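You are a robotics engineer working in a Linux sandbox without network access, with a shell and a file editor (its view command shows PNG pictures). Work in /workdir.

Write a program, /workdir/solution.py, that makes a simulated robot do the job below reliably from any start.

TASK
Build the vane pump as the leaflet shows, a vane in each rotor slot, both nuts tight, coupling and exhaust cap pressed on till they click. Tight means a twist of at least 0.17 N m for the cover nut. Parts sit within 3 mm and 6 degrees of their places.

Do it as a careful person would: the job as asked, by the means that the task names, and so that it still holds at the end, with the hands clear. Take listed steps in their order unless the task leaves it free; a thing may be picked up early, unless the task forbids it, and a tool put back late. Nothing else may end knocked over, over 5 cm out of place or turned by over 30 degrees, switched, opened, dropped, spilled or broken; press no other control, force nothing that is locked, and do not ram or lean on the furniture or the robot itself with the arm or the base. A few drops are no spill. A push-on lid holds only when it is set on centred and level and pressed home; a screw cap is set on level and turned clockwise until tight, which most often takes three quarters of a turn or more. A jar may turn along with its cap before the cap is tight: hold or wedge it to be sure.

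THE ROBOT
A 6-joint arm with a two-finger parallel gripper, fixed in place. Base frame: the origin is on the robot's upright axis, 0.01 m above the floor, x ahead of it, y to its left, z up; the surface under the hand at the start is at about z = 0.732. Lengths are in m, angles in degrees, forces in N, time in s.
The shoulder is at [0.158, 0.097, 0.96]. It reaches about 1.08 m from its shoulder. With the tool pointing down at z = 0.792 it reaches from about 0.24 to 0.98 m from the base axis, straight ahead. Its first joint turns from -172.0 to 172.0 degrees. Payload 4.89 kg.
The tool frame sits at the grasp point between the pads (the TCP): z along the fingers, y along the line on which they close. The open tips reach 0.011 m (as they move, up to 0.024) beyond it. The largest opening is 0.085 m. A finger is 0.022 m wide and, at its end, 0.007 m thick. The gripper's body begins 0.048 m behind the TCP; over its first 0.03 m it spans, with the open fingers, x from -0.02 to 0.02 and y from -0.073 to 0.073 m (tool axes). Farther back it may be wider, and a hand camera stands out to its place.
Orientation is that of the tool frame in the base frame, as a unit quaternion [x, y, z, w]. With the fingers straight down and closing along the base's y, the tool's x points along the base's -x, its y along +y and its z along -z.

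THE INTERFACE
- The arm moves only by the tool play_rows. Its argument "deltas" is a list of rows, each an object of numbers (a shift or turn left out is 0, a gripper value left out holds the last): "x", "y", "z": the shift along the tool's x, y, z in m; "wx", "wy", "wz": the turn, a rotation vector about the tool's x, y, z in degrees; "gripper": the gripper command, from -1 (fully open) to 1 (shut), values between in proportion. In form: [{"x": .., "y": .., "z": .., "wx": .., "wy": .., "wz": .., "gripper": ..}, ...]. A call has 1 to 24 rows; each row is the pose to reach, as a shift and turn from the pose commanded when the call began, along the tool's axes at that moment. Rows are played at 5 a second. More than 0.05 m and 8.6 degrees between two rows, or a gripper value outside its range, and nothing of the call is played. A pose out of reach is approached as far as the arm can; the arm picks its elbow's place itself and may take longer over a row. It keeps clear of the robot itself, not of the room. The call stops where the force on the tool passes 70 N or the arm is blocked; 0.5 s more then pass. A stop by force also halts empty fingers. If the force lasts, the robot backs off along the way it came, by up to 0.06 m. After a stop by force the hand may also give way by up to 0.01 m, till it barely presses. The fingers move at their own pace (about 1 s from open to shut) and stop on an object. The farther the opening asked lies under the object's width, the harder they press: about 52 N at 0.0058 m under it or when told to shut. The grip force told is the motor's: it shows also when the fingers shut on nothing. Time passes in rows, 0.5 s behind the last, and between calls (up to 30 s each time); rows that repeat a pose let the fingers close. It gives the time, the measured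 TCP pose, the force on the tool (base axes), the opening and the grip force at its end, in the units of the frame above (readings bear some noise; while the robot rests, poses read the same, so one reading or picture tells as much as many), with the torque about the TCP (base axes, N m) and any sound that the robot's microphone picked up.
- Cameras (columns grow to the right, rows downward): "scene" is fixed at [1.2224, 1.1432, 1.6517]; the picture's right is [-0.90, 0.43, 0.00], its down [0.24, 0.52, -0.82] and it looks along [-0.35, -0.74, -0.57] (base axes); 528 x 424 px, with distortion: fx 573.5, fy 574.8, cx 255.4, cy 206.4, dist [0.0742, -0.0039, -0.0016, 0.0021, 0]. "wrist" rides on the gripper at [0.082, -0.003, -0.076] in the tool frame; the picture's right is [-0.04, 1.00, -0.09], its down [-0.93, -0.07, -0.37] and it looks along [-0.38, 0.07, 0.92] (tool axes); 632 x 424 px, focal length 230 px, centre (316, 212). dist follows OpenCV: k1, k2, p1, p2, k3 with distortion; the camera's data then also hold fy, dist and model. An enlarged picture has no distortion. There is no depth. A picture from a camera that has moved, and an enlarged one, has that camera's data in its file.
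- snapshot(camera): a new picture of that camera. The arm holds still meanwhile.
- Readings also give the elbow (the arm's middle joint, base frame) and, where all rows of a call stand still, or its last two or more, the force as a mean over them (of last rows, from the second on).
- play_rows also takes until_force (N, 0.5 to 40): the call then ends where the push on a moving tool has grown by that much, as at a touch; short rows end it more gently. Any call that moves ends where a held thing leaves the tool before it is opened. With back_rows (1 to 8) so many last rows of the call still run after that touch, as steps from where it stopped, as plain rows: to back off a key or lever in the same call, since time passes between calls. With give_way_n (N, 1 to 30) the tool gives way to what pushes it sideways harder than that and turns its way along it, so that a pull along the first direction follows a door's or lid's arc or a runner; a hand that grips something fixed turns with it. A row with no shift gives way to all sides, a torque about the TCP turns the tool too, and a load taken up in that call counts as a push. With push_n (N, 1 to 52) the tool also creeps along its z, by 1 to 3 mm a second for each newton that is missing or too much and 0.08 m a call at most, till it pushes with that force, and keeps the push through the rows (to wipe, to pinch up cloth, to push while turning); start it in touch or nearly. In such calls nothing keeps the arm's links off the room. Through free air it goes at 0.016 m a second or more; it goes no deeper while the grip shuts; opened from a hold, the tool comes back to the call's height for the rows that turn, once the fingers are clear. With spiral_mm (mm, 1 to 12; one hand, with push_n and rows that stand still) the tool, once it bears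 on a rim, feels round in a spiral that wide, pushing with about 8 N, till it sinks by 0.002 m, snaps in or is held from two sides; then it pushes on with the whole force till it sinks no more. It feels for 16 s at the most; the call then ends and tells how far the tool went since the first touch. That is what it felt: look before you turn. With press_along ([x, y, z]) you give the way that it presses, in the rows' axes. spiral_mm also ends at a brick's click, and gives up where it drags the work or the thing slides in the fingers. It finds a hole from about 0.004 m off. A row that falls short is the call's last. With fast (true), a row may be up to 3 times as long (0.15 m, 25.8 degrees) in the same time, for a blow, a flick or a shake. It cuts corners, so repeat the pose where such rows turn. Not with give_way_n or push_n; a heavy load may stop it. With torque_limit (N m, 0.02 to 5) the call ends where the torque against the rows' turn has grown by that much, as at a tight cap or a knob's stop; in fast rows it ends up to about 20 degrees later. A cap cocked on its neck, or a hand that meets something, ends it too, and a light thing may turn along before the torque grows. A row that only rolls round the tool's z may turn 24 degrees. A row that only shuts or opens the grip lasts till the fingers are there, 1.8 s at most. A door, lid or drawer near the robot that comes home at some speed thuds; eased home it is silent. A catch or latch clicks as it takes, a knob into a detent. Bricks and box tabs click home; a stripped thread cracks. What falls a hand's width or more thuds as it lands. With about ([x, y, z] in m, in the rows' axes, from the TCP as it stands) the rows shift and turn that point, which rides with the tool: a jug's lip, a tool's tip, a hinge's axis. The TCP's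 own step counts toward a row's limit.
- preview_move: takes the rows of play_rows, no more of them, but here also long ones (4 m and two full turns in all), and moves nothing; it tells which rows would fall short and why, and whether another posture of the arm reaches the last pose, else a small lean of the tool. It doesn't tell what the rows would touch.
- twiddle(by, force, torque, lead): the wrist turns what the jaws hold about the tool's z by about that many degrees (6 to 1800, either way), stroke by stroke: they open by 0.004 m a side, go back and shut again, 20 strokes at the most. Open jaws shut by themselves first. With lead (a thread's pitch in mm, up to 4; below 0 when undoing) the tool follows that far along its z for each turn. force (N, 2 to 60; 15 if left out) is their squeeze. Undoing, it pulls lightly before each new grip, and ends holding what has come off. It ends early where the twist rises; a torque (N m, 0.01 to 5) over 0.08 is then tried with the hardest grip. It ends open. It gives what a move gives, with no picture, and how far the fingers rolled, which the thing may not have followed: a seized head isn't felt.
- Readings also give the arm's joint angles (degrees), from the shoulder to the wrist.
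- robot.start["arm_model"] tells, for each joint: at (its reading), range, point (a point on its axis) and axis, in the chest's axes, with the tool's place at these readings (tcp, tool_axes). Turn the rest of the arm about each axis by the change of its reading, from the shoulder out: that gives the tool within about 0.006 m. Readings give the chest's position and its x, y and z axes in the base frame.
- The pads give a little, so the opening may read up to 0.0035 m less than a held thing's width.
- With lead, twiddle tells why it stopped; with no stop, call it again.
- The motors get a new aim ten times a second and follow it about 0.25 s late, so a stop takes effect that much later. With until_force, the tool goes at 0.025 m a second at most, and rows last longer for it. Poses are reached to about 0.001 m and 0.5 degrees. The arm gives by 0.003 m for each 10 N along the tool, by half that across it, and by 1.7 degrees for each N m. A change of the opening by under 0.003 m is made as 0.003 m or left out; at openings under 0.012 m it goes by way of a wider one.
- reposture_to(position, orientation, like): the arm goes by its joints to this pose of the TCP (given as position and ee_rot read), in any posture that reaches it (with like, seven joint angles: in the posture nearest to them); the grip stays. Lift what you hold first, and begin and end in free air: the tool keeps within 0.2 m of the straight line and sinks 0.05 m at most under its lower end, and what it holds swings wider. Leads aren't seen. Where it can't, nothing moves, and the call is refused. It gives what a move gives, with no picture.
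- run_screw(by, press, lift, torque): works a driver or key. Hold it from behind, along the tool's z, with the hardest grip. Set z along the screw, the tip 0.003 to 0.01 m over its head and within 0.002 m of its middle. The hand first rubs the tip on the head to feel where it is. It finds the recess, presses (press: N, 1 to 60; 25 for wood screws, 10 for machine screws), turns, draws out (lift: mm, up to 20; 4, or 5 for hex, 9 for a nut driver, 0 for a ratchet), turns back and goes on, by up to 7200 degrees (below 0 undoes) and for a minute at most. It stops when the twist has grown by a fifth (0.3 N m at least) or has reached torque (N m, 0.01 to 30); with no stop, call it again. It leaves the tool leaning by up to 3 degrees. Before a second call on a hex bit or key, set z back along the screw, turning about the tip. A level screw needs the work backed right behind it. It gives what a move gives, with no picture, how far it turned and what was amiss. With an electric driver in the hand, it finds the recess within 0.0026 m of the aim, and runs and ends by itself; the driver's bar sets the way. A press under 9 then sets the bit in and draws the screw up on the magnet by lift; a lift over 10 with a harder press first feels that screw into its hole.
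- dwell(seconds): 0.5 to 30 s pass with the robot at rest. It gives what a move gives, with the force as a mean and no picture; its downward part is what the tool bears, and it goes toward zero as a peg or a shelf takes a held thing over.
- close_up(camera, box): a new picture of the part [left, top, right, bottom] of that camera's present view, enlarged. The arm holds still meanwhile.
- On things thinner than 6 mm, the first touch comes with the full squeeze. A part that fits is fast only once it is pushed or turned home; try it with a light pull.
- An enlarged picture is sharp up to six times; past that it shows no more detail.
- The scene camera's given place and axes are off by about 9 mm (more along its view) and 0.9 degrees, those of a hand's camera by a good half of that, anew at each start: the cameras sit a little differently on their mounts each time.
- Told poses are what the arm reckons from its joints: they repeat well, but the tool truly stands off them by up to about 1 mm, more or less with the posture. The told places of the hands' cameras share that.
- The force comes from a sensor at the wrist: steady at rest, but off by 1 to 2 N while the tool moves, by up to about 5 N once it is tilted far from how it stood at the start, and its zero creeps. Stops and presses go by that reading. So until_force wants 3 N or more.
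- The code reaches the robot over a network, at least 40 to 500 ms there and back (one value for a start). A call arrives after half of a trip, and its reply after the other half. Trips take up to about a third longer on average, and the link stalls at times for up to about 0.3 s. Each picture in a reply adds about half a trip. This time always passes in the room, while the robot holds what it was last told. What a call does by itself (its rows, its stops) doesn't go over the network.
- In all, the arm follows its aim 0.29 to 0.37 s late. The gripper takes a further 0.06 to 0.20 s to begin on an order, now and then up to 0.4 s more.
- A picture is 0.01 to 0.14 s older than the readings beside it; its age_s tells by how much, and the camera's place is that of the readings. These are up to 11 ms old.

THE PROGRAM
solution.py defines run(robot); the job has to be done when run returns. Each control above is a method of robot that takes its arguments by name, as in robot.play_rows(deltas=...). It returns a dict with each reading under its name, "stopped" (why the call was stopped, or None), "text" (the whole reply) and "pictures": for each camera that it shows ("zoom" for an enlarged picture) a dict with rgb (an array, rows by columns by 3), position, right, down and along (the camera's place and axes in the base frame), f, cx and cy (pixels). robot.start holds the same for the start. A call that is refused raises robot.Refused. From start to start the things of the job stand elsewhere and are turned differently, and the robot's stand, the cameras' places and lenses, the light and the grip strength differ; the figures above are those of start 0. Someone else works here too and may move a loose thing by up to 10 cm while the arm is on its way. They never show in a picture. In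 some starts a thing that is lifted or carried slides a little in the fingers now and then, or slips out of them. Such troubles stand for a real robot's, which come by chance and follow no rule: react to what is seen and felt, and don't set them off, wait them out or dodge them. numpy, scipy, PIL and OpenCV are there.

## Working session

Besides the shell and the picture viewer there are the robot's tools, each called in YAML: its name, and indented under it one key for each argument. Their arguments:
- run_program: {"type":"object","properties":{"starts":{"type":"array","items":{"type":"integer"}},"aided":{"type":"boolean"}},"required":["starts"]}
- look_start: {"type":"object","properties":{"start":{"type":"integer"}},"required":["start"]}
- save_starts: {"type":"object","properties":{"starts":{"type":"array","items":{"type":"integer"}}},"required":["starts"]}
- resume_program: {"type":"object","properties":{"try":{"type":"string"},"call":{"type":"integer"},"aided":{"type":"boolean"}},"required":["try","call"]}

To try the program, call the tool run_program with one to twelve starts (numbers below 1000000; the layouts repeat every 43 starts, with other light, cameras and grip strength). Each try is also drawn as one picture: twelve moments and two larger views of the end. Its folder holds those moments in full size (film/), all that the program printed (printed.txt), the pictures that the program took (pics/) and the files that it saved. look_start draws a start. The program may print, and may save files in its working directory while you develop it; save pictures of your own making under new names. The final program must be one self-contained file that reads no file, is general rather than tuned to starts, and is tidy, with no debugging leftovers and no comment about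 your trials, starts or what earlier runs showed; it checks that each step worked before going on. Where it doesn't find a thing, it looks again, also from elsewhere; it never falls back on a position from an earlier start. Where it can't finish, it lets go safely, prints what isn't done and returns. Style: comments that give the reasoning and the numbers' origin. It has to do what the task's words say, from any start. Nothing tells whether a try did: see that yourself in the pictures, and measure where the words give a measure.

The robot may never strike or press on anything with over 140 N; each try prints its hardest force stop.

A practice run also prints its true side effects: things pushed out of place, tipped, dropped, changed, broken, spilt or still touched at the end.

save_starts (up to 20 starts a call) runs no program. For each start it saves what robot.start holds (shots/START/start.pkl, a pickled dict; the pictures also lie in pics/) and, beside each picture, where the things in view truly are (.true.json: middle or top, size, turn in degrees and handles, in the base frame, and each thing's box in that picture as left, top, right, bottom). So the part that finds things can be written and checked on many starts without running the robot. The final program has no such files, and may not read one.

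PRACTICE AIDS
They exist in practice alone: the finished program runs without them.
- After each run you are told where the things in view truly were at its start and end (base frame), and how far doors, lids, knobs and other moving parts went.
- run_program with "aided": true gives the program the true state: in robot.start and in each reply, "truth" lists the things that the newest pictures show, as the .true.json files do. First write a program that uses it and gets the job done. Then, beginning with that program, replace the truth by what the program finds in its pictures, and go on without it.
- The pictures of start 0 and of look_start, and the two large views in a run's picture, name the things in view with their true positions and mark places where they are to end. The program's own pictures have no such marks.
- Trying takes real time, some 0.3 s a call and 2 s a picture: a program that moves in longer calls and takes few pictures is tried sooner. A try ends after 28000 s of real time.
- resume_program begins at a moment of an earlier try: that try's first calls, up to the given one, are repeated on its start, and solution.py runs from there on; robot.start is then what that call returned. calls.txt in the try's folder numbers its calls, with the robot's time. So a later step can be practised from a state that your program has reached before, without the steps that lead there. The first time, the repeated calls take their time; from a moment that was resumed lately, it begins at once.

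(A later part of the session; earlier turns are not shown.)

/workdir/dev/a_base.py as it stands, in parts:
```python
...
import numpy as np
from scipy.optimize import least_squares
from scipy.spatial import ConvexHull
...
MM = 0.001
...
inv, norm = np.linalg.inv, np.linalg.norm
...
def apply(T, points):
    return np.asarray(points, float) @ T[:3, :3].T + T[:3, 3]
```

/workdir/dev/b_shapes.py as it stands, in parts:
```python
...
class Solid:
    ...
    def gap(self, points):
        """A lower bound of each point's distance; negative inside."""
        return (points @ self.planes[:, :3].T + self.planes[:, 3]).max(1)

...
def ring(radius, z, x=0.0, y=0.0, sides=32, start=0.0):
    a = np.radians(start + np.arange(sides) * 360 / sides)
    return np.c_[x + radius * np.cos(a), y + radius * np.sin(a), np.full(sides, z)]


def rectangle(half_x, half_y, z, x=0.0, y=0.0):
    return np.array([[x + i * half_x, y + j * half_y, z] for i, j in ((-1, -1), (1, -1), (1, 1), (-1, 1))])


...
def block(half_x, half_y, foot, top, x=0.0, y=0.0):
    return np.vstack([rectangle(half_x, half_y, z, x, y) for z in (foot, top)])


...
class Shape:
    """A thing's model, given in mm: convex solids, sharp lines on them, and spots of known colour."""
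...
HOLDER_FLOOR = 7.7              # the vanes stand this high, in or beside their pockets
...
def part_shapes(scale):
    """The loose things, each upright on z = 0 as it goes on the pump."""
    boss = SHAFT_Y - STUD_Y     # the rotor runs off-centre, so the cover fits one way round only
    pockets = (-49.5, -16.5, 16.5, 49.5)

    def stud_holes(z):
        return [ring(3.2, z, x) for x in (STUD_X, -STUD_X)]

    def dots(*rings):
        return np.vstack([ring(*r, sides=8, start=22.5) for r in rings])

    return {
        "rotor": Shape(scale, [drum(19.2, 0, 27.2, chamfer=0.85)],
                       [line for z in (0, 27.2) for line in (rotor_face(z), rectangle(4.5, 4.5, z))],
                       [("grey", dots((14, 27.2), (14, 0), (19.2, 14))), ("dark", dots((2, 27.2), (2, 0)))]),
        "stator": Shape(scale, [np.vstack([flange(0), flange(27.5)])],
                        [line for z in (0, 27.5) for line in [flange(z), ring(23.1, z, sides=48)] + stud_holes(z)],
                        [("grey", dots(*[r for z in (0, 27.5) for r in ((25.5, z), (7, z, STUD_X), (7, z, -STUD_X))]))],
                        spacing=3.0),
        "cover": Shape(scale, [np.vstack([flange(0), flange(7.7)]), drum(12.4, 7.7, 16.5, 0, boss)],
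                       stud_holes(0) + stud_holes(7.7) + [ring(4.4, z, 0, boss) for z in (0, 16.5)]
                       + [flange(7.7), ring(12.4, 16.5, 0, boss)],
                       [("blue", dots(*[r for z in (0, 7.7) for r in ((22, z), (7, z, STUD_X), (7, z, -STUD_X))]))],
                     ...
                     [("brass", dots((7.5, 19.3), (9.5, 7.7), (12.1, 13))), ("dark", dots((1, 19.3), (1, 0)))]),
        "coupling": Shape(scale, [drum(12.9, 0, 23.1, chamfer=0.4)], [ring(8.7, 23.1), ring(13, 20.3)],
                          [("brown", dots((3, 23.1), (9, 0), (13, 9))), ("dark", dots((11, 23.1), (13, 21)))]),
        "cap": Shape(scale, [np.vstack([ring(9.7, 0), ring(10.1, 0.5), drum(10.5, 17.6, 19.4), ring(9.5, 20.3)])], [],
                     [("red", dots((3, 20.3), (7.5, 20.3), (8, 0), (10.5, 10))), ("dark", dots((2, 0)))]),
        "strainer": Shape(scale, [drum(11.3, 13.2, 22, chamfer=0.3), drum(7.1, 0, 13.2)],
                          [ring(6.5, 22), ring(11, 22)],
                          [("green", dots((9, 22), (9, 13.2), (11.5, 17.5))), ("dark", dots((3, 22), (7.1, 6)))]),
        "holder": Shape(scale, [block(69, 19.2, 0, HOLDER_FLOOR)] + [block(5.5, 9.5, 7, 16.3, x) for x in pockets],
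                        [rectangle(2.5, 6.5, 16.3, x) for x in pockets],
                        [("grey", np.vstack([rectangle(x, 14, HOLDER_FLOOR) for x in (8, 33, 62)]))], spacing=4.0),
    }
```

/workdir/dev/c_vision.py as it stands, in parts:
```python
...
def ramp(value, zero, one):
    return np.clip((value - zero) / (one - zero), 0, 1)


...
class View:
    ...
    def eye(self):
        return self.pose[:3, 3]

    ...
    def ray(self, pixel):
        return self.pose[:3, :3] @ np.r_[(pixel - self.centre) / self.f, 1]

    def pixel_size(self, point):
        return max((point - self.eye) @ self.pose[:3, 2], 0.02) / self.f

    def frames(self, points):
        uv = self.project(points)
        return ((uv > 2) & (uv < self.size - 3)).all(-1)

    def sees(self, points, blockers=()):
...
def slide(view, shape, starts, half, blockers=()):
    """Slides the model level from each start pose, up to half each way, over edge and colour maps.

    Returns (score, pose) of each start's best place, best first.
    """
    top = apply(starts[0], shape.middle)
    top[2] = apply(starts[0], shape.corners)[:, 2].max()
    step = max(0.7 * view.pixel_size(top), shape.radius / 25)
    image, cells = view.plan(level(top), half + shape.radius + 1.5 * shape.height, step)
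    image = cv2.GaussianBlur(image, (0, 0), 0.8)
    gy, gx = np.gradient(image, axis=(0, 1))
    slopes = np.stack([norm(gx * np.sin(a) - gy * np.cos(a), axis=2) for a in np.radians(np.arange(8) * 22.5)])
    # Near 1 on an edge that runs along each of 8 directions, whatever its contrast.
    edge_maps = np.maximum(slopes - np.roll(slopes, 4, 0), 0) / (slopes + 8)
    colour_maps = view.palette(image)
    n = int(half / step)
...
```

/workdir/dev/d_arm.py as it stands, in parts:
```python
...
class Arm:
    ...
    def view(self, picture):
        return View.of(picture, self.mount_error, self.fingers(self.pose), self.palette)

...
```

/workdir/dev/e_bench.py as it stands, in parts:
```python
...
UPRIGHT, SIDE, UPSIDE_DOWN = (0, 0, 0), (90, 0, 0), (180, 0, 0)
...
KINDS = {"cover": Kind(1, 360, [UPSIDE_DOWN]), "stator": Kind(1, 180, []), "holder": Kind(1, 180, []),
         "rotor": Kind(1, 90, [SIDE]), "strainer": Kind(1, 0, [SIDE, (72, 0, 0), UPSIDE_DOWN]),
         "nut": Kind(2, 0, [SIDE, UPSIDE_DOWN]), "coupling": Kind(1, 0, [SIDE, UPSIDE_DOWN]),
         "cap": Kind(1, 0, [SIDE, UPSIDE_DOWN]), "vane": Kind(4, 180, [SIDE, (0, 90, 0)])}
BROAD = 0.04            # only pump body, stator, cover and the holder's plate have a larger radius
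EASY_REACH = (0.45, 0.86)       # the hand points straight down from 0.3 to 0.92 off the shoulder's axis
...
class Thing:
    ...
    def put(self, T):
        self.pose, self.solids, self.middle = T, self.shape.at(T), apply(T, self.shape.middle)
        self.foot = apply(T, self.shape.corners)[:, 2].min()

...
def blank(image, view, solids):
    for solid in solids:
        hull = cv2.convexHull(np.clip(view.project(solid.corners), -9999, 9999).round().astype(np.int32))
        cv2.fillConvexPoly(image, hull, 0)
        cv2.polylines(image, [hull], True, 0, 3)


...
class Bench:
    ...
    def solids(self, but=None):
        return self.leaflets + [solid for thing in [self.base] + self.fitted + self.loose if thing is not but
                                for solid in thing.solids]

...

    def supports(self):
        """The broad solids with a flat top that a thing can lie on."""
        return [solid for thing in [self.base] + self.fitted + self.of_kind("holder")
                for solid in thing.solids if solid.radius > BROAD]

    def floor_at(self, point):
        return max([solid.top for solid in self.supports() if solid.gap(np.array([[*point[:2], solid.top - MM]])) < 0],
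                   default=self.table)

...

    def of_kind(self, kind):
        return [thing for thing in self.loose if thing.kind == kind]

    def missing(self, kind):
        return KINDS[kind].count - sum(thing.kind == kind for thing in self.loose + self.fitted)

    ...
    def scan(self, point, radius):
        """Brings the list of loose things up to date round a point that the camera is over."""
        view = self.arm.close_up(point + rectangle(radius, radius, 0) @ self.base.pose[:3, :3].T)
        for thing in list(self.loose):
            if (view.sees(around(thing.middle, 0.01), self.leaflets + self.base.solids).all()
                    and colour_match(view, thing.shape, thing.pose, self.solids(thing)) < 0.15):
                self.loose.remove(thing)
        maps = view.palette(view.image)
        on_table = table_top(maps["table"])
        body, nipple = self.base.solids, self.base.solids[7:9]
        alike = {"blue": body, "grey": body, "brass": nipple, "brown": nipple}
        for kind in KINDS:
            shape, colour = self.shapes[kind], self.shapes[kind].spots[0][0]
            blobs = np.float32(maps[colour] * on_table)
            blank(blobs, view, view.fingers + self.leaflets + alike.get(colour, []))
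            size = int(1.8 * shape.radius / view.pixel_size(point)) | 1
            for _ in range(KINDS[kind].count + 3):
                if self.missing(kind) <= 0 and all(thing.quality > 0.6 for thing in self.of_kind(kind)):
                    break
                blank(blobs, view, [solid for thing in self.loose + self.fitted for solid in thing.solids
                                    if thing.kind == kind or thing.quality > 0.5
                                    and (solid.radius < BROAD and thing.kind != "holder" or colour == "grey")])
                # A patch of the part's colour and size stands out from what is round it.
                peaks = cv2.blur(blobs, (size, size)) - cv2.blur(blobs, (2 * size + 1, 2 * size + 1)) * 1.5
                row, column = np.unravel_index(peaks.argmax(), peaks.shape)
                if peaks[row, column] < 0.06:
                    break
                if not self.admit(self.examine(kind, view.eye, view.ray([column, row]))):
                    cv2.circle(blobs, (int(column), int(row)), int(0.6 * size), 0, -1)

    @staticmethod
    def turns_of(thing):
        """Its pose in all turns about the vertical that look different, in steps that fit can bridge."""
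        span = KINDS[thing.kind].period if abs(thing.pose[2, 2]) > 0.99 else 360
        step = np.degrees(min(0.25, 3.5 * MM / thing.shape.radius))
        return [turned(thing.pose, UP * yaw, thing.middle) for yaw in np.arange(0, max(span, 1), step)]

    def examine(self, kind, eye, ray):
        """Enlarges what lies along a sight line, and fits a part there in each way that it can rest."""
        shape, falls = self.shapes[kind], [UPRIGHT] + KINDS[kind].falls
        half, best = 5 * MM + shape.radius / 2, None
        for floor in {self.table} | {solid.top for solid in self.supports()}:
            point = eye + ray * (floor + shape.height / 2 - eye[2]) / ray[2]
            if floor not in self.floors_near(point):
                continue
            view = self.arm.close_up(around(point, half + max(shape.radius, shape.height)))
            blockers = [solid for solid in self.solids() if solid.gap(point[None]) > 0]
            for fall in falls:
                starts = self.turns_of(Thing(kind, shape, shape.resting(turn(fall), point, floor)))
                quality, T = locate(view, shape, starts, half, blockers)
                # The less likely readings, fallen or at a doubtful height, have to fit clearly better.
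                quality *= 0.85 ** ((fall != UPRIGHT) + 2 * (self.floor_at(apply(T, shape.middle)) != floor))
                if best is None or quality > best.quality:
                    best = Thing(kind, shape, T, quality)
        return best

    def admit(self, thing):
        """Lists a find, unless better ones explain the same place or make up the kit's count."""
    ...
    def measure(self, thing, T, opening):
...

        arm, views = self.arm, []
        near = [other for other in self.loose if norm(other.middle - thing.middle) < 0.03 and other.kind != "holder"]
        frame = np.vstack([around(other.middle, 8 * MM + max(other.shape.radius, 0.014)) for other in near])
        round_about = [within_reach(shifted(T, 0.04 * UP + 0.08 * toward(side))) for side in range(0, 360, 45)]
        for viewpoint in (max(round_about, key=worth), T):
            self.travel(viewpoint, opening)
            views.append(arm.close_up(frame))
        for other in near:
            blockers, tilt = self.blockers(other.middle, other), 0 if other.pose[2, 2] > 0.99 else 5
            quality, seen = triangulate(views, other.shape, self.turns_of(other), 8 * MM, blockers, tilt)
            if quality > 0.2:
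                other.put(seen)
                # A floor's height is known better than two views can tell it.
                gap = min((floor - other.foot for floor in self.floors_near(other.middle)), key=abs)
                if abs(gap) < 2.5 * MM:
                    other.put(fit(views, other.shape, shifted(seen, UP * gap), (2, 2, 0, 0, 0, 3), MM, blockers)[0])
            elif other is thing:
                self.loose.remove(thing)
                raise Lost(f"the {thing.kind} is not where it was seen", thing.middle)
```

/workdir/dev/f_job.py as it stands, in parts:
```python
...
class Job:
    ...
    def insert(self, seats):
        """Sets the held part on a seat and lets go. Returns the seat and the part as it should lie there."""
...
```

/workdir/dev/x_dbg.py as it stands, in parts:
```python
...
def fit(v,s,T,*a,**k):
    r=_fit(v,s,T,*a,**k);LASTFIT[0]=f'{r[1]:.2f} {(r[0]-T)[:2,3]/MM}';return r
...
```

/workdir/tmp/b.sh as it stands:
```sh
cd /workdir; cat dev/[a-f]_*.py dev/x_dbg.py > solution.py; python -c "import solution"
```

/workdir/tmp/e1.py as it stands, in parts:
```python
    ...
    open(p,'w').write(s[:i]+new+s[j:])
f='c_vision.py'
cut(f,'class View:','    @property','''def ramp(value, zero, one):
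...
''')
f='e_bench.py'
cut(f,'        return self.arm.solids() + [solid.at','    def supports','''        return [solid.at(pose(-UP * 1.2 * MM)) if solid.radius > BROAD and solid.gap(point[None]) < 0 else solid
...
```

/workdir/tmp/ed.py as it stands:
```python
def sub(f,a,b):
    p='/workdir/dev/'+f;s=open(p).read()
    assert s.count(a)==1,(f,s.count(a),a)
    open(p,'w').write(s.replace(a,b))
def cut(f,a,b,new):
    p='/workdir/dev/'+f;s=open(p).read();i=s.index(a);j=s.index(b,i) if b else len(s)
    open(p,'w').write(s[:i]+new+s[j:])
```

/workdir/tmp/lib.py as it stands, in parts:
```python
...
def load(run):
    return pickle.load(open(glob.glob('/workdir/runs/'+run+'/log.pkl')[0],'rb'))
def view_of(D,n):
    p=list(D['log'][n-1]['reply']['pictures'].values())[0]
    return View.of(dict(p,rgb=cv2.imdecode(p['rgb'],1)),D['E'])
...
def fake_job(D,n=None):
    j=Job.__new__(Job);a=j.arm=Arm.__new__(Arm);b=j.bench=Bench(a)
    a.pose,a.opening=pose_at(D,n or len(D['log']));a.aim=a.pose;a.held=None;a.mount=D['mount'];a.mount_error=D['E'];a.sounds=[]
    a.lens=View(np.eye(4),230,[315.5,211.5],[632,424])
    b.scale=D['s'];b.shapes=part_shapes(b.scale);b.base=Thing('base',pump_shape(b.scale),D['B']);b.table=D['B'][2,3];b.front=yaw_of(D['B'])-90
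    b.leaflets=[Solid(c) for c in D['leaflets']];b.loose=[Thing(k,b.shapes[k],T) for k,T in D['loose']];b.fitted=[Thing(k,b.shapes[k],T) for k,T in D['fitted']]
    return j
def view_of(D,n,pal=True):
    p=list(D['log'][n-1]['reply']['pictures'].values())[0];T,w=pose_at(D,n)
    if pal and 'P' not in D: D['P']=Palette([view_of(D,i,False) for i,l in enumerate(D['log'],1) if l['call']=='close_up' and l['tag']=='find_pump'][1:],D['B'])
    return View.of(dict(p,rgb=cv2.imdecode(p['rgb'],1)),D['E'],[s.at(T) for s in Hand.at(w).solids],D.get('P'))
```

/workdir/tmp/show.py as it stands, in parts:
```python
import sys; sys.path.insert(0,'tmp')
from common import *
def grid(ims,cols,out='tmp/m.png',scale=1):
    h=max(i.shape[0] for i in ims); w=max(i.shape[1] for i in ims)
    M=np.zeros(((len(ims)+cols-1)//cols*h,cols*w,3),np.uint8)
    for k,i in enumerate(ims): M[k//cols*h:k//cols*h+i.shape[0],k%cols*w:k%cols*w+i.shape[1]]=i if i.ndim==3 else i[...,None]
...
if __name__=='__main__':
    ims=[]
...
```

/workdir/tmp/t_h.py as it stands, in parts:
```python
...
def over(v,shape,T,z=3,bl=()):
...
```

View /workdir/tmp/m.png

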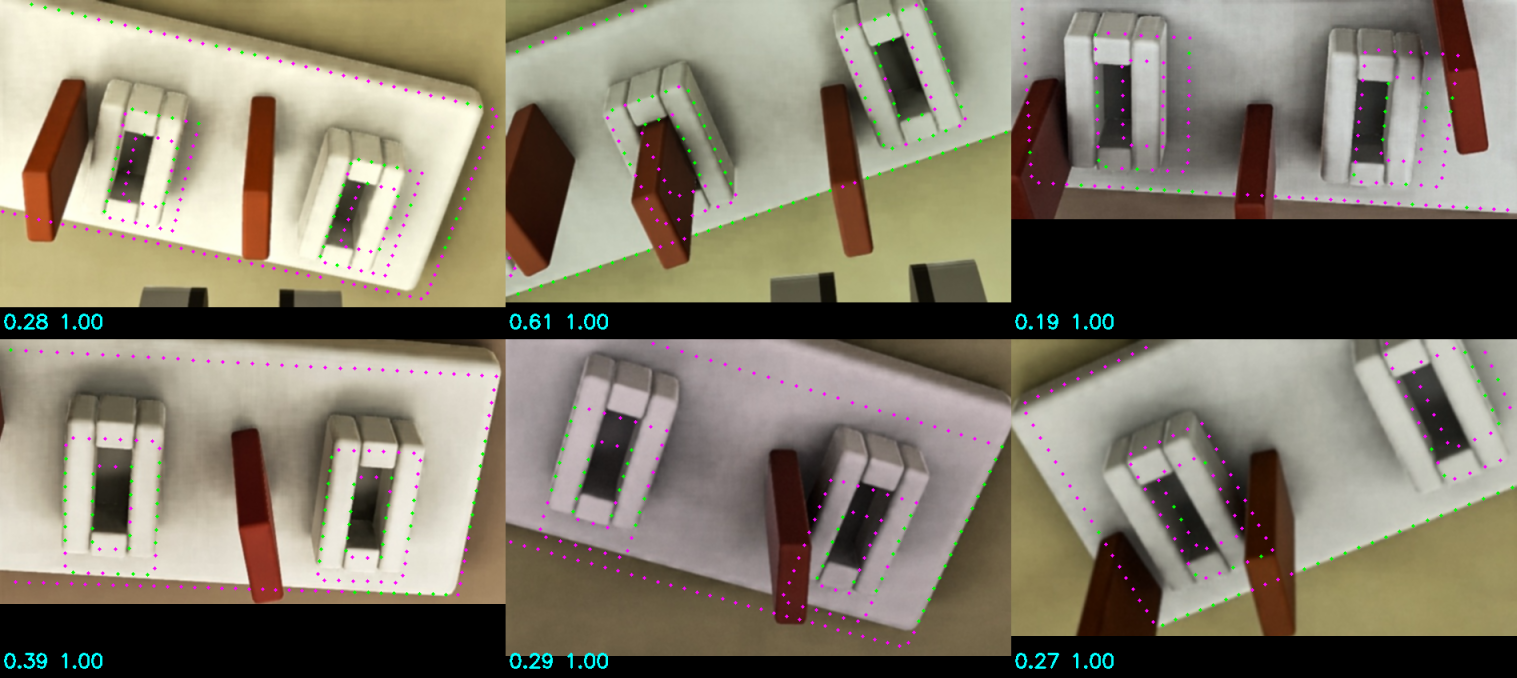

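```bash
cd /workdir && python - <<'E'
import sys;sys.path.insert(0,'tmp')
from ed import *
sub('b_shapes.py',"pockets = (-49.5, -16.5, 16.5, 49.5)","pockets = (-52, -17.3, 17.3, 52)")
sub('b_shapes.py',"""        "holder": Shape(scale, [block(69, 19.2, 0, HOLDER_FLOOR)] + [block(5.5, 9.5, 7, 16.3, x) for x in pockets],
                        [rectangle(2.5, 6.5, 16.3, x) for x in pockets],
                        [("grey", np.vstack([rectangle(x, 14, HOLDER_FLOOR) for x in (8, 33, 62)]))], spacing=4.0),""",
"""        "holder": Shape(scale, [block(69.2, 19.2, 0, HOLDER_FLOOR)] + [block(6, 10, 7, 16.3, x) for x in pockets],
                        [rectangle(69.2, 19.2, HOLDER_FLOOR)] + [rectangle(2.5, 6.3, 16.3, x) for x in pockets],
                        [("grey", np.vstack([rectangle(x, 14, HOLDER_FLOOR) for x in (8, 33, 62)]))],
                        spacing=4.0, silhouette=False),""")
sub('b_shapes.py','''dots((14, 27.2), (14, 0), (19.2, 14))''','''dots((14, 27.2), (10, 27.2), (14, 0), (10, 0), (19.2, 14))''')
E
cat > tmp/t_h3.py <<'E'
from lib import *
import re
NAME={'holder':'vane holder','rotor':'slotted rotor'}
for run in sorted(glob.glob('runs/02[134]_*')):
    D=load(run[5:]);j=fake_job(D);b=j.bench;b.loose=[];b.fitted=[];out=[]
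    for l in open(run+'/events.txt'):
        w=l.split()
        if 'survey' in l: break
        if len(w)>3 and w[1] in('admit','reject') and w[2] in sys.argv[1:]:
            n=int(w[0]);kind=w[2];ts=[t for x in D['log'][:n+30] for t in x['reply'].get('truth') or [] if t['name']==NAME[kind]]
            if not ts: continue
            v=view_of(D,n);j.arm.close_up=lambda P:v
            t0=time.process_time();th=b.examine(kind,v.eye,v.ray((v.size-1)/2))
            e=(th.middle-ts[0]['centre'])/MM
            if norm(e)<25 or th.quality>0.25: out.append(f"{n}:{w[3]}->{th.quality:.2f} {e[:2].round(1)}")
    print(run[5:],*out)
E
python tmp/t_h3.py holder
```

```text
021_start12 31:0.34->0.54 [10.1  2.5]
021_start14 55:0.42->0.37 [0.7 7.1]
021_start18 32:0.63->0.95 [-0.5 -1.1]
021_start20 33:0.65->0.95 [ 0.1 -0.8]
021_start23 36:0.56->0.84 [-0.8 -0.1] 38:0.00->0.45 [485.8 175.7]
021_start30 52:0.34->0.69 [0.4 5.8]
021_start4 37:0.35->0.90 [ 1.4 -0.2]
021_start8
023_start55 39:0.36->0.56 [5.5 0.5]
023_start57 37:0.39->0.75 [-0.3  0.6] 39:0.24->0.28 [ 99.6 -47. ]
024_start1 32:0.33->0.40 [ -5.8 -25.6]
024_start12 31:0.33->0.53 [5.4 1.5]
024_start14 52:0.47->0.52 [-3.   5.3]
024_start25 34:0.33->0.62 [ 0.2 -1.2]
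024_start27 37:0.10->0.27 [-35.9 -38.3] 53:0.43->0.95 [ 0.3 -0.7]
024_start38 36:0.17->0.39 [-22.6 -14.8] 50:0.47->0.96 [1.  0.3]
```

```bash
cd /workdir && cat > tmp/t_h4.py <<'E'
from lib import *
from t_h import over
ims=[]
for run,n in (('021_start12',31),('021_start14',55),('021_start30',52),('023_start55',39),('024_start14',52),('024_start1',32),('021_start23',38),('024_start27',37),('024_start38',36)):
    D=load(run);j=fake_job(D);b=j.bench;b.loose=[];b.fitted=[]
    v=view_of(D,n);j.arm.close_up=lambda P:v
    t=[t for x in D['log'][:n+30] for t in x['reply'].get('truth') or [] if t['name']=='vane holder'][0]
    th=b.examine('holder',v.eye,np.array(t['centre'])-v.eye if n!=38 else v.ray((v.size-1)/2))
    print(run,th.quality,(th.middle-t['centre'])/MM,t['size'],D['s'])
    ims.append(over(v,th.shape,th.pose))
grid(ims,3,scale=0.8)
E
python tmp/t_h4.py
```

```text
021_start12 0.594399287448666 [ 2.12 -0.59 -0.28] [0.133, 0.037, 0.016] 0.963480865384394
021_start14 0.9197080291970803 [0.02 0.83 0.07] [0.134, 0.037, 0.016] 0.9665256025668162
021_start30 0.6861313868613139 [ 0.55  5.97 -0.16] [0.137, 0.038, 0.016] 0.9808720700564665
023_start55 0.5596107222738057 [ 1.19 -1.23 -0.33] [0.133, 0.037, 0.016] 0.9597934406116482
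024_start14 0.9197080291970803 [-0.41  0.53  0.05] [0.134, 0.037, 0.016] 0.9655495369881475
024_start1 0.7725060643070806 [ 1.03  0.29 -0.42] [0.142, 0.039, 0.017] 1.022105351890099
021_start23 0.4482758620689655 [485.81 175.67  -0.91] [0.14, 0.039, 0.016] 1.0050902924236569
024_start27 0.8467153284671532 [ 0.18  0.4  -0.31] [0.142, 0.039, 0.017] 1.0208966818067229
024_start38 0.8394160583941606 [ 3.39 -0.76  0.28] [0.138, 0.038, 0.016] 0.9924684373411435
```

View /workdir/tmp/m.png

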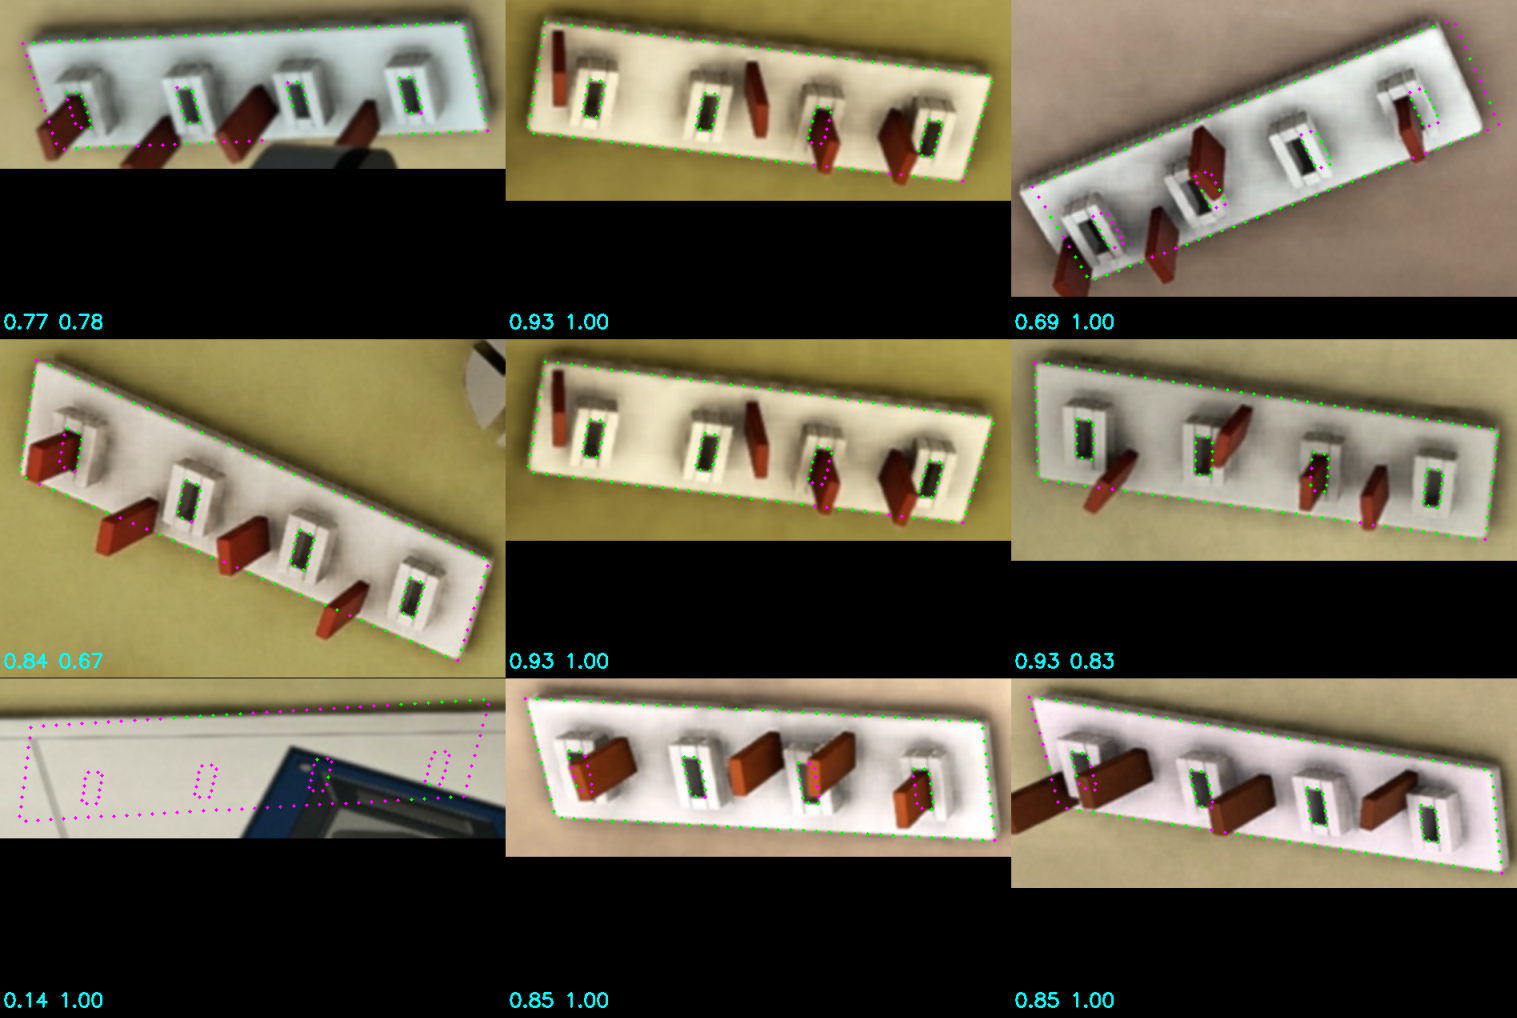

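```bash
cd /workdir && python - <<'E'
import sys;sys.path.insert(0,'tmp')
from ed import *
sub('c_vision.py',"step = max(0.7 * view.pixel_size(top), shape.radius / 25)","step = max(0.7 * view.pixel_size(top), min(shape.radius / 25, MM))")
sub('e_bench.py',"""                row, column = np.unravel_index(peaks.argmax(), peaks.shape)
                if peaks[row, column] < 0.06:
                    break
                if not self.admit(self.examine(kind, view.eye, view.ray([column, row]))):
                    cv2.circle(blobs, (int(column), int(row)), int(0.6 * size), 0, -1)
""","""                _, highest, _, peak = cv2.minMaxLoc(peaks)
                if highest < 0.06:
                    break
                patch = cv2.circle(np.zeros_like(blobs), peak, int(0.7 * size) + 1, 1, -1) * blobs
                if not self.admit(self.examine(kind, view.eye, view.ray(center_of_mass(patch)[::-1]))):
                    blobs -= patch
""")
sub('a_base.py',"from scipy.optimize","from scipy.ndimage import center_of_mass\nfrom scipy.optimize")
sub('e_bench.py',"""                # The less likely readings, fallen or at a doubtful height, have to fit clearly better.
                quality *= 0.85 ** ((fall != UPRIGHT) + 2 * (self.floor_at(apply(T, shape.middle)) != floor))
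""","""                # The less likely readings (fallen, at a doubtful height, mostly hidden) have to fit clearly better.
                quality *= 0.85 ** ((fall != UPRIGHT) + 2 * (self.floor_at(apply(T, shape.middle)) != floor))
                quality *= ramp(view.sees(apply(T, shape.outline), blockers).mean(), 0.2, 0.6)
""")
E
cat > tmp/t_sc.py <<'E'
# replays scan() offline: close_up returns the logged picture that frames the points best
from lib import *
NAMES={'slotted rotor':'rotor','iron stator':'stator','pump cover':'cover','pump vane':'vane','inlet strainer':'strainer','cover nut':'nut','drive coupling':'coupling','exhaust cap':'cap','vane holder':'holder'}
for run in sorted(sum([glob.glob('runs/'+a) for a in sys.argv[1:]],[])):
    D=load(run[5:]);j=fake_job(D);b=j.bench;b.loose=[];b.fitted=[];L=D['log']
    end=int([l for l in open(run+'/events.txt') if 'survey' in l][0].split()[0])
    TR=[dict(t,kind=NAMES[t['name']]) for t in {(t['name'],tuple(t['centre'])):t for x in L[:end+3] for t in x['reply'].get('truth') or []}.values() if t['name'] in NAMES]
    t0=time.process_time();rej=[]
    for n in [n for n in range(1,end+1) if L[n-1]['tag']=='scan' and L[n-1]['call']=='close_up']:
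        vs=[view_of(D,n)];m=n+1
        while m<=len(L) and L[m-1]['tag']=='examine': vs.append(view_of(D,m));m+=1
        first=[1]
        def cu(P):
            if first: first.pop();return vs[0]
            c=P.mean(0);Q=c+(P-c)*0.6
            return max(vs,key=lambda v:(round(v.frames(Q).mean(),1),v.f))
        j.arm.close_up=cu;b.scan(vs[0].eye+vs[0].ray((vs[0].size-1)/2)*(b.table-vs[0].eye[2])/vs[0].ray((vs[0].size-1)/2)[2],0.2)
    print(run[5:],f'{time.process_time()-t0:.0f}s',{k:b.missing(k) for k in KINDS if b.missing(k)},*[f"{t.kind[:4]} {t.quality:.2f}/{min([norm(t.middle-x['centre']) for x in TR if x['kind']==t.kind],default=9)/MM:.0f}" for t in sorted(b.loose,key=lambda t:t.kind)])
E
python tmp/t_sc.py '02[134]_*'
```

```text
021_start12 7s {} cap 0.75/1 coup 0.75/1 cove 0.88/2 hold 0.41/35 nut 0.65/3 nut 0.76/2 roto 0.58/2 stat 0.94/2 stra 0.71/3 vane 0.63/2 vane 0.72/2 vane 0.77/2 vane 0.47/7
021_start14 5s {} cap 0.78/1 coup 0.83/1 cove 0.92/0 hold 0.70/1 nut 0.71/1 nut 0.65/1 roto 0.70/0 stat 0.90/1 stra 0.77/0 vane 0.60/1 vane 0.76/1 vane 0.74/1 vane 0.80/1
021_start18 5s {} cap 0.77/1 coup 0.89/1 cove 0.96/1 hold 0.96/1 nut 0.74/1 nut 0.74/1 roto 0.62/1 stat 0.95/0 stra 0.69/1 vane 0.61/1 vane 0.53/2 vane 0.46/0 vane 0.54/9
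021_start20 4s {} cap 0.72/1 coup 0.74/1 cove 0.90/1 hold 0.95/1 nut 0.80/1 nut 0.89/2 roto 0.73/1 stat 0.97/1 stra 0.73/2 vane 0.54/2 vane 0.60/1 vane 0.76/1 vane 0.44/1
021_start23 5s {} cap 0.89/2 coup 0.74/2 cove 0.88/2 hold 0.84/1 nut 0.70/2 nut 0.65/2 roto 0.54/2 stat 0.97/2 stra 0.77/2 vane 0.51/1 vane 0.56/1 vane 0.60/1 vane 0.58/1
021_start30 5s {} cap 0.81/2 coup 0.72/1 cove 0.95/1 hold 0.35/7 nut 0.91/1 nut 0.92/1 roto 0.68/2 stat 0.98/1 stra 0.73/2 vane 0.54/3 vane 0.64/3 vane 0.95/9 vane 0.68/1
021_start4 5s {} cap 0.88/1 coup 0.66/1 cove 0.93/0 hold 0.90/1 nut 0.79/2 nut 0.80/1 roto 0.69/2 stat 0.89/1 stra 0.75/1 vane 0.62/2 vane 0.71/2 vane 0.68/2 vane 0.69/1
021_start8 5s {} cap 0.80/1 coup 0.85/1 cove 0.90/1 hold 0.69/1 nut 0.67/1 nut 0.64/1 roto 0.59/1 stat 0.98/1 stra 0.74/0 vane 0.71/1 vane 0.65/1 vane 0.67/1 vane 0.85/1
023_start55 5s {} cap 0.72/2 coup 0.82/2 cove 0.87/2 hold 0.56/2 nut 0.70/2 nut 0.49/2 roto 0.65/1 stat 0.97/0 stra 0.70/4 vane 0.62/3 vane 0.73/3 vane 0.86/2 vane 0.79/3
023_start57 4s {} cap 0.91/2 coup 0.79/1 cove 0.93/1 hold 0.72/1 nut 0.64/1 nut 0.58/1 roto 0.69/1 stat 0.92/1 stra 0.75/1 vane 0.70/1 vane 0.70/1 vane 0.62/1 vane 0.77/1
024_start1 4s {} cap 0.69/1 coup 0.88/2 cove 0.92/1 hold 0.57/1 nut 0.74/2 nut 0.78/1 roto 0.77/1 stat 0.99/2 stra 0.62/2 vane 0.78/1 vane 0.59/1 vane 0.90/1 vane 0.82/1
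024_start12 8s {} cap 0.74/1 coup 0.76/0 cove 0.88/2 hold 0.41/34 nut 0.68/2 nut 0.74/1 roto 0.57/1 stat 0.95/2 stra 0.67/2 vane 0.56/1 vane 0.78/1 vane 0.59/1 vane 0.47/7
024_start14 4s {} cap 0.81/1 coup 0.81/1 cove 0.92/1 hold 0.70/2 nut 0.63/1 nut 0.61/2 roto 0.68/1 stat 0.91/1 stra 0.71/0 vane 0.59/1 vane 0.78/2 vane 0.72/2 vane 0.79/1
024_start25 4s {'vane': 1} cap 0.90/1 coup 0.75/0 cove 0.87/1 hold 0.63/1 nut 0.86/1 nut 0.75/2 roto 0.72/1 stat 0.94/1 stra 0.66/1 vane 0.46/1 vane 0.66/1 vane 0.79/1
024_start27 4s {} cap 0.89/2 coup 0.77/1 cove 0.89/1 hold 0.85/1 nut 0.75/0 nut 0.82/1 roto 0.77/1 stat 0.94/1 stra 0.59/1 vane 0.78/0 vane 0.81/1 vane 0.62/1 vane 0.55/1
024_start38 4s {} cap 0.69/1 coup 0.82/2 cove 0.97/2 hold 0.62/3 nut 0.81/2 nut 0.81/3 roto 0.66/2 stat 0.98/2 stra 0.79/3 vane 0.69/3 vane 0.74/1 vane 0.61/1 vane 0.51/1
```

```bash
cd /workdir && python - <<'E'
import sys;sys.path.insert(0,'tmp')
from ed import *
cut('e_bench.py',"""            blank(blobs, view, view.fingers + self.leaflets + alike""","""    @staticmethod
    def turns_of""","""            blank(blobs, view, view.fingers + self.leaflets + alike.get(colour, []))
            # What is well known needs no second look, but a small part may lie on a broad one.
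            blank(blobs, view, [solid for thing in self.loose + self.fitted if thing.quality > SURE for solid in thing.solids
                                if thing.kind == kind or colour == "grey" or thing.shape.radius < BROAD])
            size = int(1.8 * shape.radius / view.pixel_size(point)) | 1
            for _ in range(KINDS[kind].count + 4):
                if self.missing(kind) <= 0 and all(thing.quality > SURE for thing in self.of_kind(kind)):
                    break
                # A patch of the part's colour and size stands out from what is round it.
                peaks = cv2.blur(blobs, (size, size)) - cv2.blur(blobs, (2 * size + 1, 2 * size + 1)) * 1.5
                _, highest, _, peak = cv2.minMaxLoc(peaks)
                if highest < 0.06:
                    break
                patch = cv2.circle(np.zeros_like(blobs), peak, int(0.7 * size) + 1, 1, -1) * blobs
                thing = self.examine(kind, view.eye, view.ray(center_of_mass(patch)[::-1]))
                if thing is None or not self.admit(thing):
                    blobs -= patch
                if thing:
                    blank(blobs, view, thing.solids)

""")
E
cat tmp/ed.py; sed -n '/def scan/,/def measure/p' dev/e_bench.py | tail -62
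```

```text
def sub(f,a,b):
    p='/workdir/dev/'+f;s=open(p).read()
    assert s.count(a)==1,(f,s.count(a),a)
    open(p,'w').write(s.replace(a,b))
def cut(f,a,b,new):
    p='/workdir/dev/'+f;s=open(p).read();i=s.index(a);j=s.index(b,i) if b else len(s)
    open(p,'w').write(s[:i]+new+s[j:])
            blank(blobs, view, [solid for thing in self.loose + self.fitted if thing.quality > SURE for solid in thing.solids
                                if thing.kind == kind or colour == "grey" or thing.shape.radius < BROAD])
            size = int(1.8 * shape.radius / view.pixel_size(point)) | 1
            for _ in range(KINDS[kind].count + 4):
                if self.missing(kind) <= 0 and all(thing.quality > SURE for thing in self.of_kind(kind)):
                    break
                # A patch of the part's colour and size stands out from what is round it.
                peaks = cv2.blur(blobs, (size, size)) - cv2.blur(blobs, (2 * size + 1, 2 * size + 1)) * 1.5
                _, highest, _, peak = cv2.minMaxLoc(peaks)
                if highest < 0.06:
                    break
                patch = cv2.circle(np.zeros_like(blobs), peak, int(0.7 * size) + 1, 1, -1) * blobs
                thing = self.examine(kind, view.eye, view.ray(center_of_mass(patch)[::-1]))
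                if thing is None or not self.admit(thing):
                    blobs -= patch
                if thing:
                    blank(blobs, view, thing.solids)

    @staticmethod
    def turns_of(thing):
        """Its pose in all turns about the vertical that look different, in steps that fit can bridge."""
        span = KINDS[thing.kind].period if abs(thing.pose[2, 2]) > 0.99 else 360
        step = np.degrees(min(0.25, 3.5 * MM / thing.shape.radius))
        return [turned(thing.pose, UP * yaw, thing.middle) for yaw in np.arange(0, max(span, 1), step)]

    def examine(self, kind, eye, ray):
        """Enlarges what lies along a sight line, and fits a part there in each way that it can rest."""
        shape, falls = self.shapes[kind], [UPRIGHT] + KINDS[kind].falls
        half, best = 5 * MM + shape.radius / 2, None
        for floor in {self.table} | {solid.top for solid in self.supports()}:
            point = eye + ray * (floor + shape.height / 2 - eye[2]) / ray[2]
            if floor not in self.floors_near(point):
                continue
            view = self.arm.close_up(around(point, half + max(shape.radius, shape.height)))
            blockers = [solid for solid in self.solids() if solid.gap(point[None]) > 0]
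            for fall in falls:
                starts = self.turns_of(Thing(kind, shape, shape.resting(turn(fall), point, floor)))
                quality, T = locate(view, shape, starts, half, blockers)
                # The less likely readings (fallen, at a doubtful height, mostly hidden) have to fit clearly better.
                quality *= 0.85 ** ((fall != UPRIGHT) + 2 * (self.floor_at(apply(T, shape.middle)) != floor))
                quality *= ramp(view.sees(apply(T, shape.outline), blockers).mean(), 0.2, 0.6)
                if best is None or quality > best.quality:
                    best = Thing(kind, shape, T, quality)
        return best

    def admit(self, thing):
        """Lists a find, unless better ones explain the same place or make up the kit's count."""
        if thing is None or thing.quality < 0.3:
            return False
        rivals = [other for other in self.loose + self.fitted
                  if (other.covers(thing.middle) or thing.covers(other.middle))
                  and (other.kind == "holder") == (thing.kind == "holder")]
        if self.missing(thing.kind) <= 0 and not any(other.kind == thing.kind for other in rivals):
            rivals.append(min(self.of_kind(thing.kind), key=lambda other: other.quality))
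        if any(other.quality >= thing.quality for other in rivals):
            return False
        self.loose = [other for other in self.loose if other not in rivals] + [thing]
        self.loose = [other for other in self.loose       # nothing stands inside the holder
                      if other.kind == "holder" or other.foot > min(self.floors_near(other.middle)) - 3 * MM]
        return thing in self.loose

    def measure(self, thing, T, opening):
```

```bash
cd /workdir && python - <<'E'
import sys;sys.path.insert(0,'tmp')
from ed import *
cut('e_bench.py',"    def supports(self):","    def of_kind",'''    def supports(self, kind):
        """The broad solids with a flat top that a thing of this kind can lie on."""
        return [solid for thing in [self.base] + self.fitted + self.of_kind("holder") if kind != "holder"
                for solid in thing.solids if solid.radius > BROAD]

    def floor_at(self, point, kind):
        return max([solid.top for solid in self.supports(kind)
                    if solid.gap(np.array([[*point[:2], solid.top - MM]])) < 0], default=self.table)

    def floors_near(self, point, kind):
        """The heights that a thing may lie at, given that edges are known to some millimetres only."""
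        return sorted({self.floor_at(p, kind) for p in point + ring(6 * MM, 0, sides=6)})

''')
sub('e_bench.py',"for solid in self.supports()}","for solid in self.supports(kind)}")
sub('e_bench.py',"if floor not in self.floors_near(point):","if floor not in self.floors_near(point, kind):")
sub('e_bench.py',"self.floor_at(apply(T, shape.middle)) != floor","self.floor_at(apply(T, shape.middle), kind) != floor")
sub('e_bench.py','''if other.kind == "holder" or other.foot > min(self.floors_near(other.middle)) - 3 * MM]''','''if other.foot > min(self.floors_near(other.middle, other.kind)) - 3 * MM]''')
sub('e_bench.py',"for floor in self.floors_near(other.middle)), key=abs)","for floor in self.floors_near(other.middle, other.kind)), key=abs)")
sub('e_bench.py',"""                if thing is None or not self.admit(thing):
                    blobs -= patch
                if thing:
""","""                if not self.admit(thing):
                    blobs -= patch
                if thing and thing.quality > LIKELY:
""")
sub('e_bench.py',"thing.quality < 0.3:","thing.quality < LIKELY:")
sub('e_bench.py',"BROAD = 0.04 ","LIKELY, SURE = 0.3, 0.55    # fit quality: true finds mostly score 0.6 to 0.95, false ones under 0.3\nBROAD = 0.04 ")
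sub('e_bench.py',"""        for other in near:
            blockers, tilt""","""        for holder in self.of_kind("holder"):      # the fingers have to pass close by its pockets
            seen, share = fit(views, holder.shape, holder.pose, (2, 2, 0, 0, 0, 1), 3 * MM, self.solids(holder))
            if share > 0.5:
                holder.put(seen)
        for other in near:
            blockers, tilt""")
E
python tmp/t_sc.py '021_start1[28]' '021_start30' '024_start12' 024_start25; python tmp/t_h4.py
```

```text
021_start12 5s {} cap 0.75/1 coup 0.75/1 cove 0.88/2 hold 0.66/5 nut 0.65/3 nut 0.76/2 roto 0.58/2 stat 0.94/2 stra 0.71/3 vane 0.48/2 vane 0.63/2 vane 0.72/2 vane 0.77/2
021_start18 6s {} cap 0.77/1 coup 0.89/1 cove 0.96/1 hold 0.96/1 nut 0.74/1 nut 0.74/1 roto 0.62/1 stat 0.95/0 stra 0.69/1 vane 0.61/1 vane 0.53/2 vane 0.83/9 vane 0.53/1
021_start30 5s {} cap 0.81/2 coup 0.72/1 cove 0.95/1 hold 0.68/6 nut 0.91/1 nut 0.92/1 roto 0.68/2 stat 0.98/1 stra 0.73/2 vane 0.64/3 vane 0.88/9 vane 0.65/1 vane 0.56/1
024_start12 5s {} cap 0.74/1 coup 0.76/0 cove 0.88/2 hold 0.63/5 nut 0.68/2 nut 0.74/1 roto 0.57/1 stat 0.95/2 stra 0.67/2 vane 0.50/1 vane 0.56/1 vane 0.76/1 vane 0.78/1
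024_start25 4s {'vane': 1} cap 0.90/1 coup 0.75/0 cove 0.87/1 hold 0.63/1 nut 0.86/1 nut 0.75/2 roto 0.72/1 stat 0.94/1 stra 0.66/1 vane 0.66/1 vane 0.79/1 vane 0.50/0
021_start12 0.6007226841236517 [ 2.17 -0.57 -0.28] [0.133, 0.037, 0.016] 0.963480865384394
021_start14 0.9124087591240876 [0.05 0.86 0.07] [0.134, 0.037, 0.016] 0.9665256025668162
021_start30 0.6788321167883211 [ 0.52  5.86 -0.16] [0.137, 0.038, 0.016] 0.9808720700564665
023_start55 0.5553528100904758 [ 5.61  0.56 -0.33] [0.133, 0.037, 0.016] 0.9597934406116482
024_start14 0.9197080291970803 [-0.41  0.55  0.05] [0.134, 0.037, 0.016] 0.9655495369881475
024_start1 0.7664233393912768 [ 1.04  0.29 -0.42] [0.142, 0.039, 0.017] 1.022105351890099
021_start23 0.0 [479.   167.89  -0.91] [0.14, 0.039, 0.016] 1.0050902924236569
024_start27 0.8467153284671532 [ 0.19  0.43 -0.31] [0.142, 0.039, 0.017] 1.0208966818067229
024_start38 0.8467153284671532 [ 3.42 -0.78  0.28] [0.138, 0.038, 0.016] 0.9924684373411435
```

```bash
cd /workdir && python - <<'E'
import sys;sys.path.insert(0,'tmp')
from ed import *
sub('b_shapes.py',"""                        [("grey", np.vstack([rectangle(x, 14, HOLDER_FLOOR) for x in (8, 33, 62)]))],
""","""                        [("grey", np.vstack([rectangle(x, y, HOLDER_FLOOR) for x, y in ((20, 16), (66, 16), (66, 5))])),
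                         ("table", rectangle(72.5, 10, HOLDER_FLOOR))],
""")
E
python tmp/t_h4.py; python tmp/t_sc.py '02[134]_*' | sed -E 's/cap.*hold/hold/; s/nut.*stra [0-9./]+//'
```

```text
021_start12 0.7021434059957179 [ 2.19 -0.59 -0.28] [0.133, 0.037, 0.016] 0.963480865384394
021_start14 0.8430657117036137 [0.02 0.83 0.07] [0.134, 0.037, 0.016] 0.9665256025668162
021_start30 0.67518246565422 [-0.97  1.16 -0.16] [0.137, 0.038, 0.016] 0.9808720700564665
023_start55 0.7694647368723458 [ 1.2  -1.21 -0.33] [0.133, 0.037, 0.016] 0.9597934406116482
024_start14 0.8430657117036137 [-0.41  0.53  0.05] [0.134, 0.037, 0.016] 0.9655495369881475
024_start1 0.927007299270073 [ 1.06  0.29 -0.42] [0.142, 0.039, 0.017] 1.022105351890099
021_start23 0.0 [474.63 161.11  -0.91] [0.14, 0.039, 0.016] 1.0050902924236569
024_start27 0.8467153284671532 [ 0.19  0.43 -0.31] [0.142, 0.039, 0.017] 1.0208966818067229
024_start38 0.6995133653174351 [ 3.39 -0.79  0.28] [0.138, 0.038, 0.016] 0.9924684373411435
021_start12 5s {} hold 0.79/2  vane 0.48/2 vane 0.63/2 vane 0.72/2 vane 0.77/2
021_start14 4s {} hold 0.61/1  vane 0.60/1 vane 0.76/1 vane 0.74/1 vane 0.80/1
021_start18 7s {} hold 0.76/1  vane 0.61/1 vane 0.53/2 vane 0.83/9 vane 0.53/1
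021_start20 4s {} hold 0.95/1  vane 0.60/1 vane 0.76/1 vane 0.44/1 vane 0.69/2
021_start23 5s {} hold 0.77/1  vane 0.51/1 vane 0.56/1 vane 0.60/1 vane 0.58/1
021_start30 5s {} hold 0.69/2  vane 0.63/3 vane 0.60/3 vane 0.77/2 vane 0.58/1
021_start4 5s {} hold 0.75/1  vane 0.62/2 vane 0.71/2 vane 0.68/2 vane 0.69/1
021_start8 5s {} hold 0.60/1  vane 0.71/1 vane 0.65/1 vane 0.67/1 vane 0.85/1
023_start55 6s {} hold 0.77/2  vane 0.62/3 vane 0.73/3 vane 0.86/2 vane 0.79/3
023_start57 4s {} hold 0.63/1  vane 0.70/1 vane 0.70/1 vane 0.62/1 vane 0.77/1
024_start1 4s {} hold 0.69/1  vane 0.78/1 vane 0.59/1 vane 0.90/1 vane 0.82/1
024_start12 5s {} hold 0.76/1  vane 0.50/1 vane 0.56/1 vane 0.76/1 vane 0.78/1
024_start14 4s {} hold 0.60/2  vane 0.59/1 vane 0.78/2 vane 0.72/2 vane 0.79/1
024_start25 4s {'vane': 1} hold 0.70/1  vane 0.66/1 vane 0.79/1 vane 0.50/0
024_start27 4s {} hold 0.84/1  vane 0.78/0 vane 0.81/1 vane 0.62/1 vane 0.55/1
024_start38 4s {} hold 0.65/1  vane 0.69/3 vane 0.74/1 vane 0.61/1 vane 0.51/1
```

```bash
cd /workdir && sh tmp/b.sh && python -m pyflakes solution.py 2>/dev/null | head; grep -n "floor_at\|floors_near\|supports(" solution.py | cut -c1-110
```

```text
878:    def supports(self, kind):
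883:    def floor_at(self, point, kind):
884:        return max([solid.top for solid in self.supports(kind)
887:    def floors_near(self, point, kind):
889:        return sorted({self.floor_at(p, kind) for p in point + ring(6 * MM, 0, sides=6)})
1085:        for floor in {self.table} | {solid.top for solid in self.supports(kind)}:
1087:            if floor not in self.floors_near(point, kind):
1095:                quality *= 0.85 ** ((fall != UPRIGHT) + 2 * (self.floor_at(apply(T, shape.middle), kind) 
1114:                      if other.foot > min(self.floors_near(other.middle, other.kind)) - 3 * MM]
1146:                gap = min((floor - other.foot for floor in self.floors_near(other.middle, other.kind)), k
```

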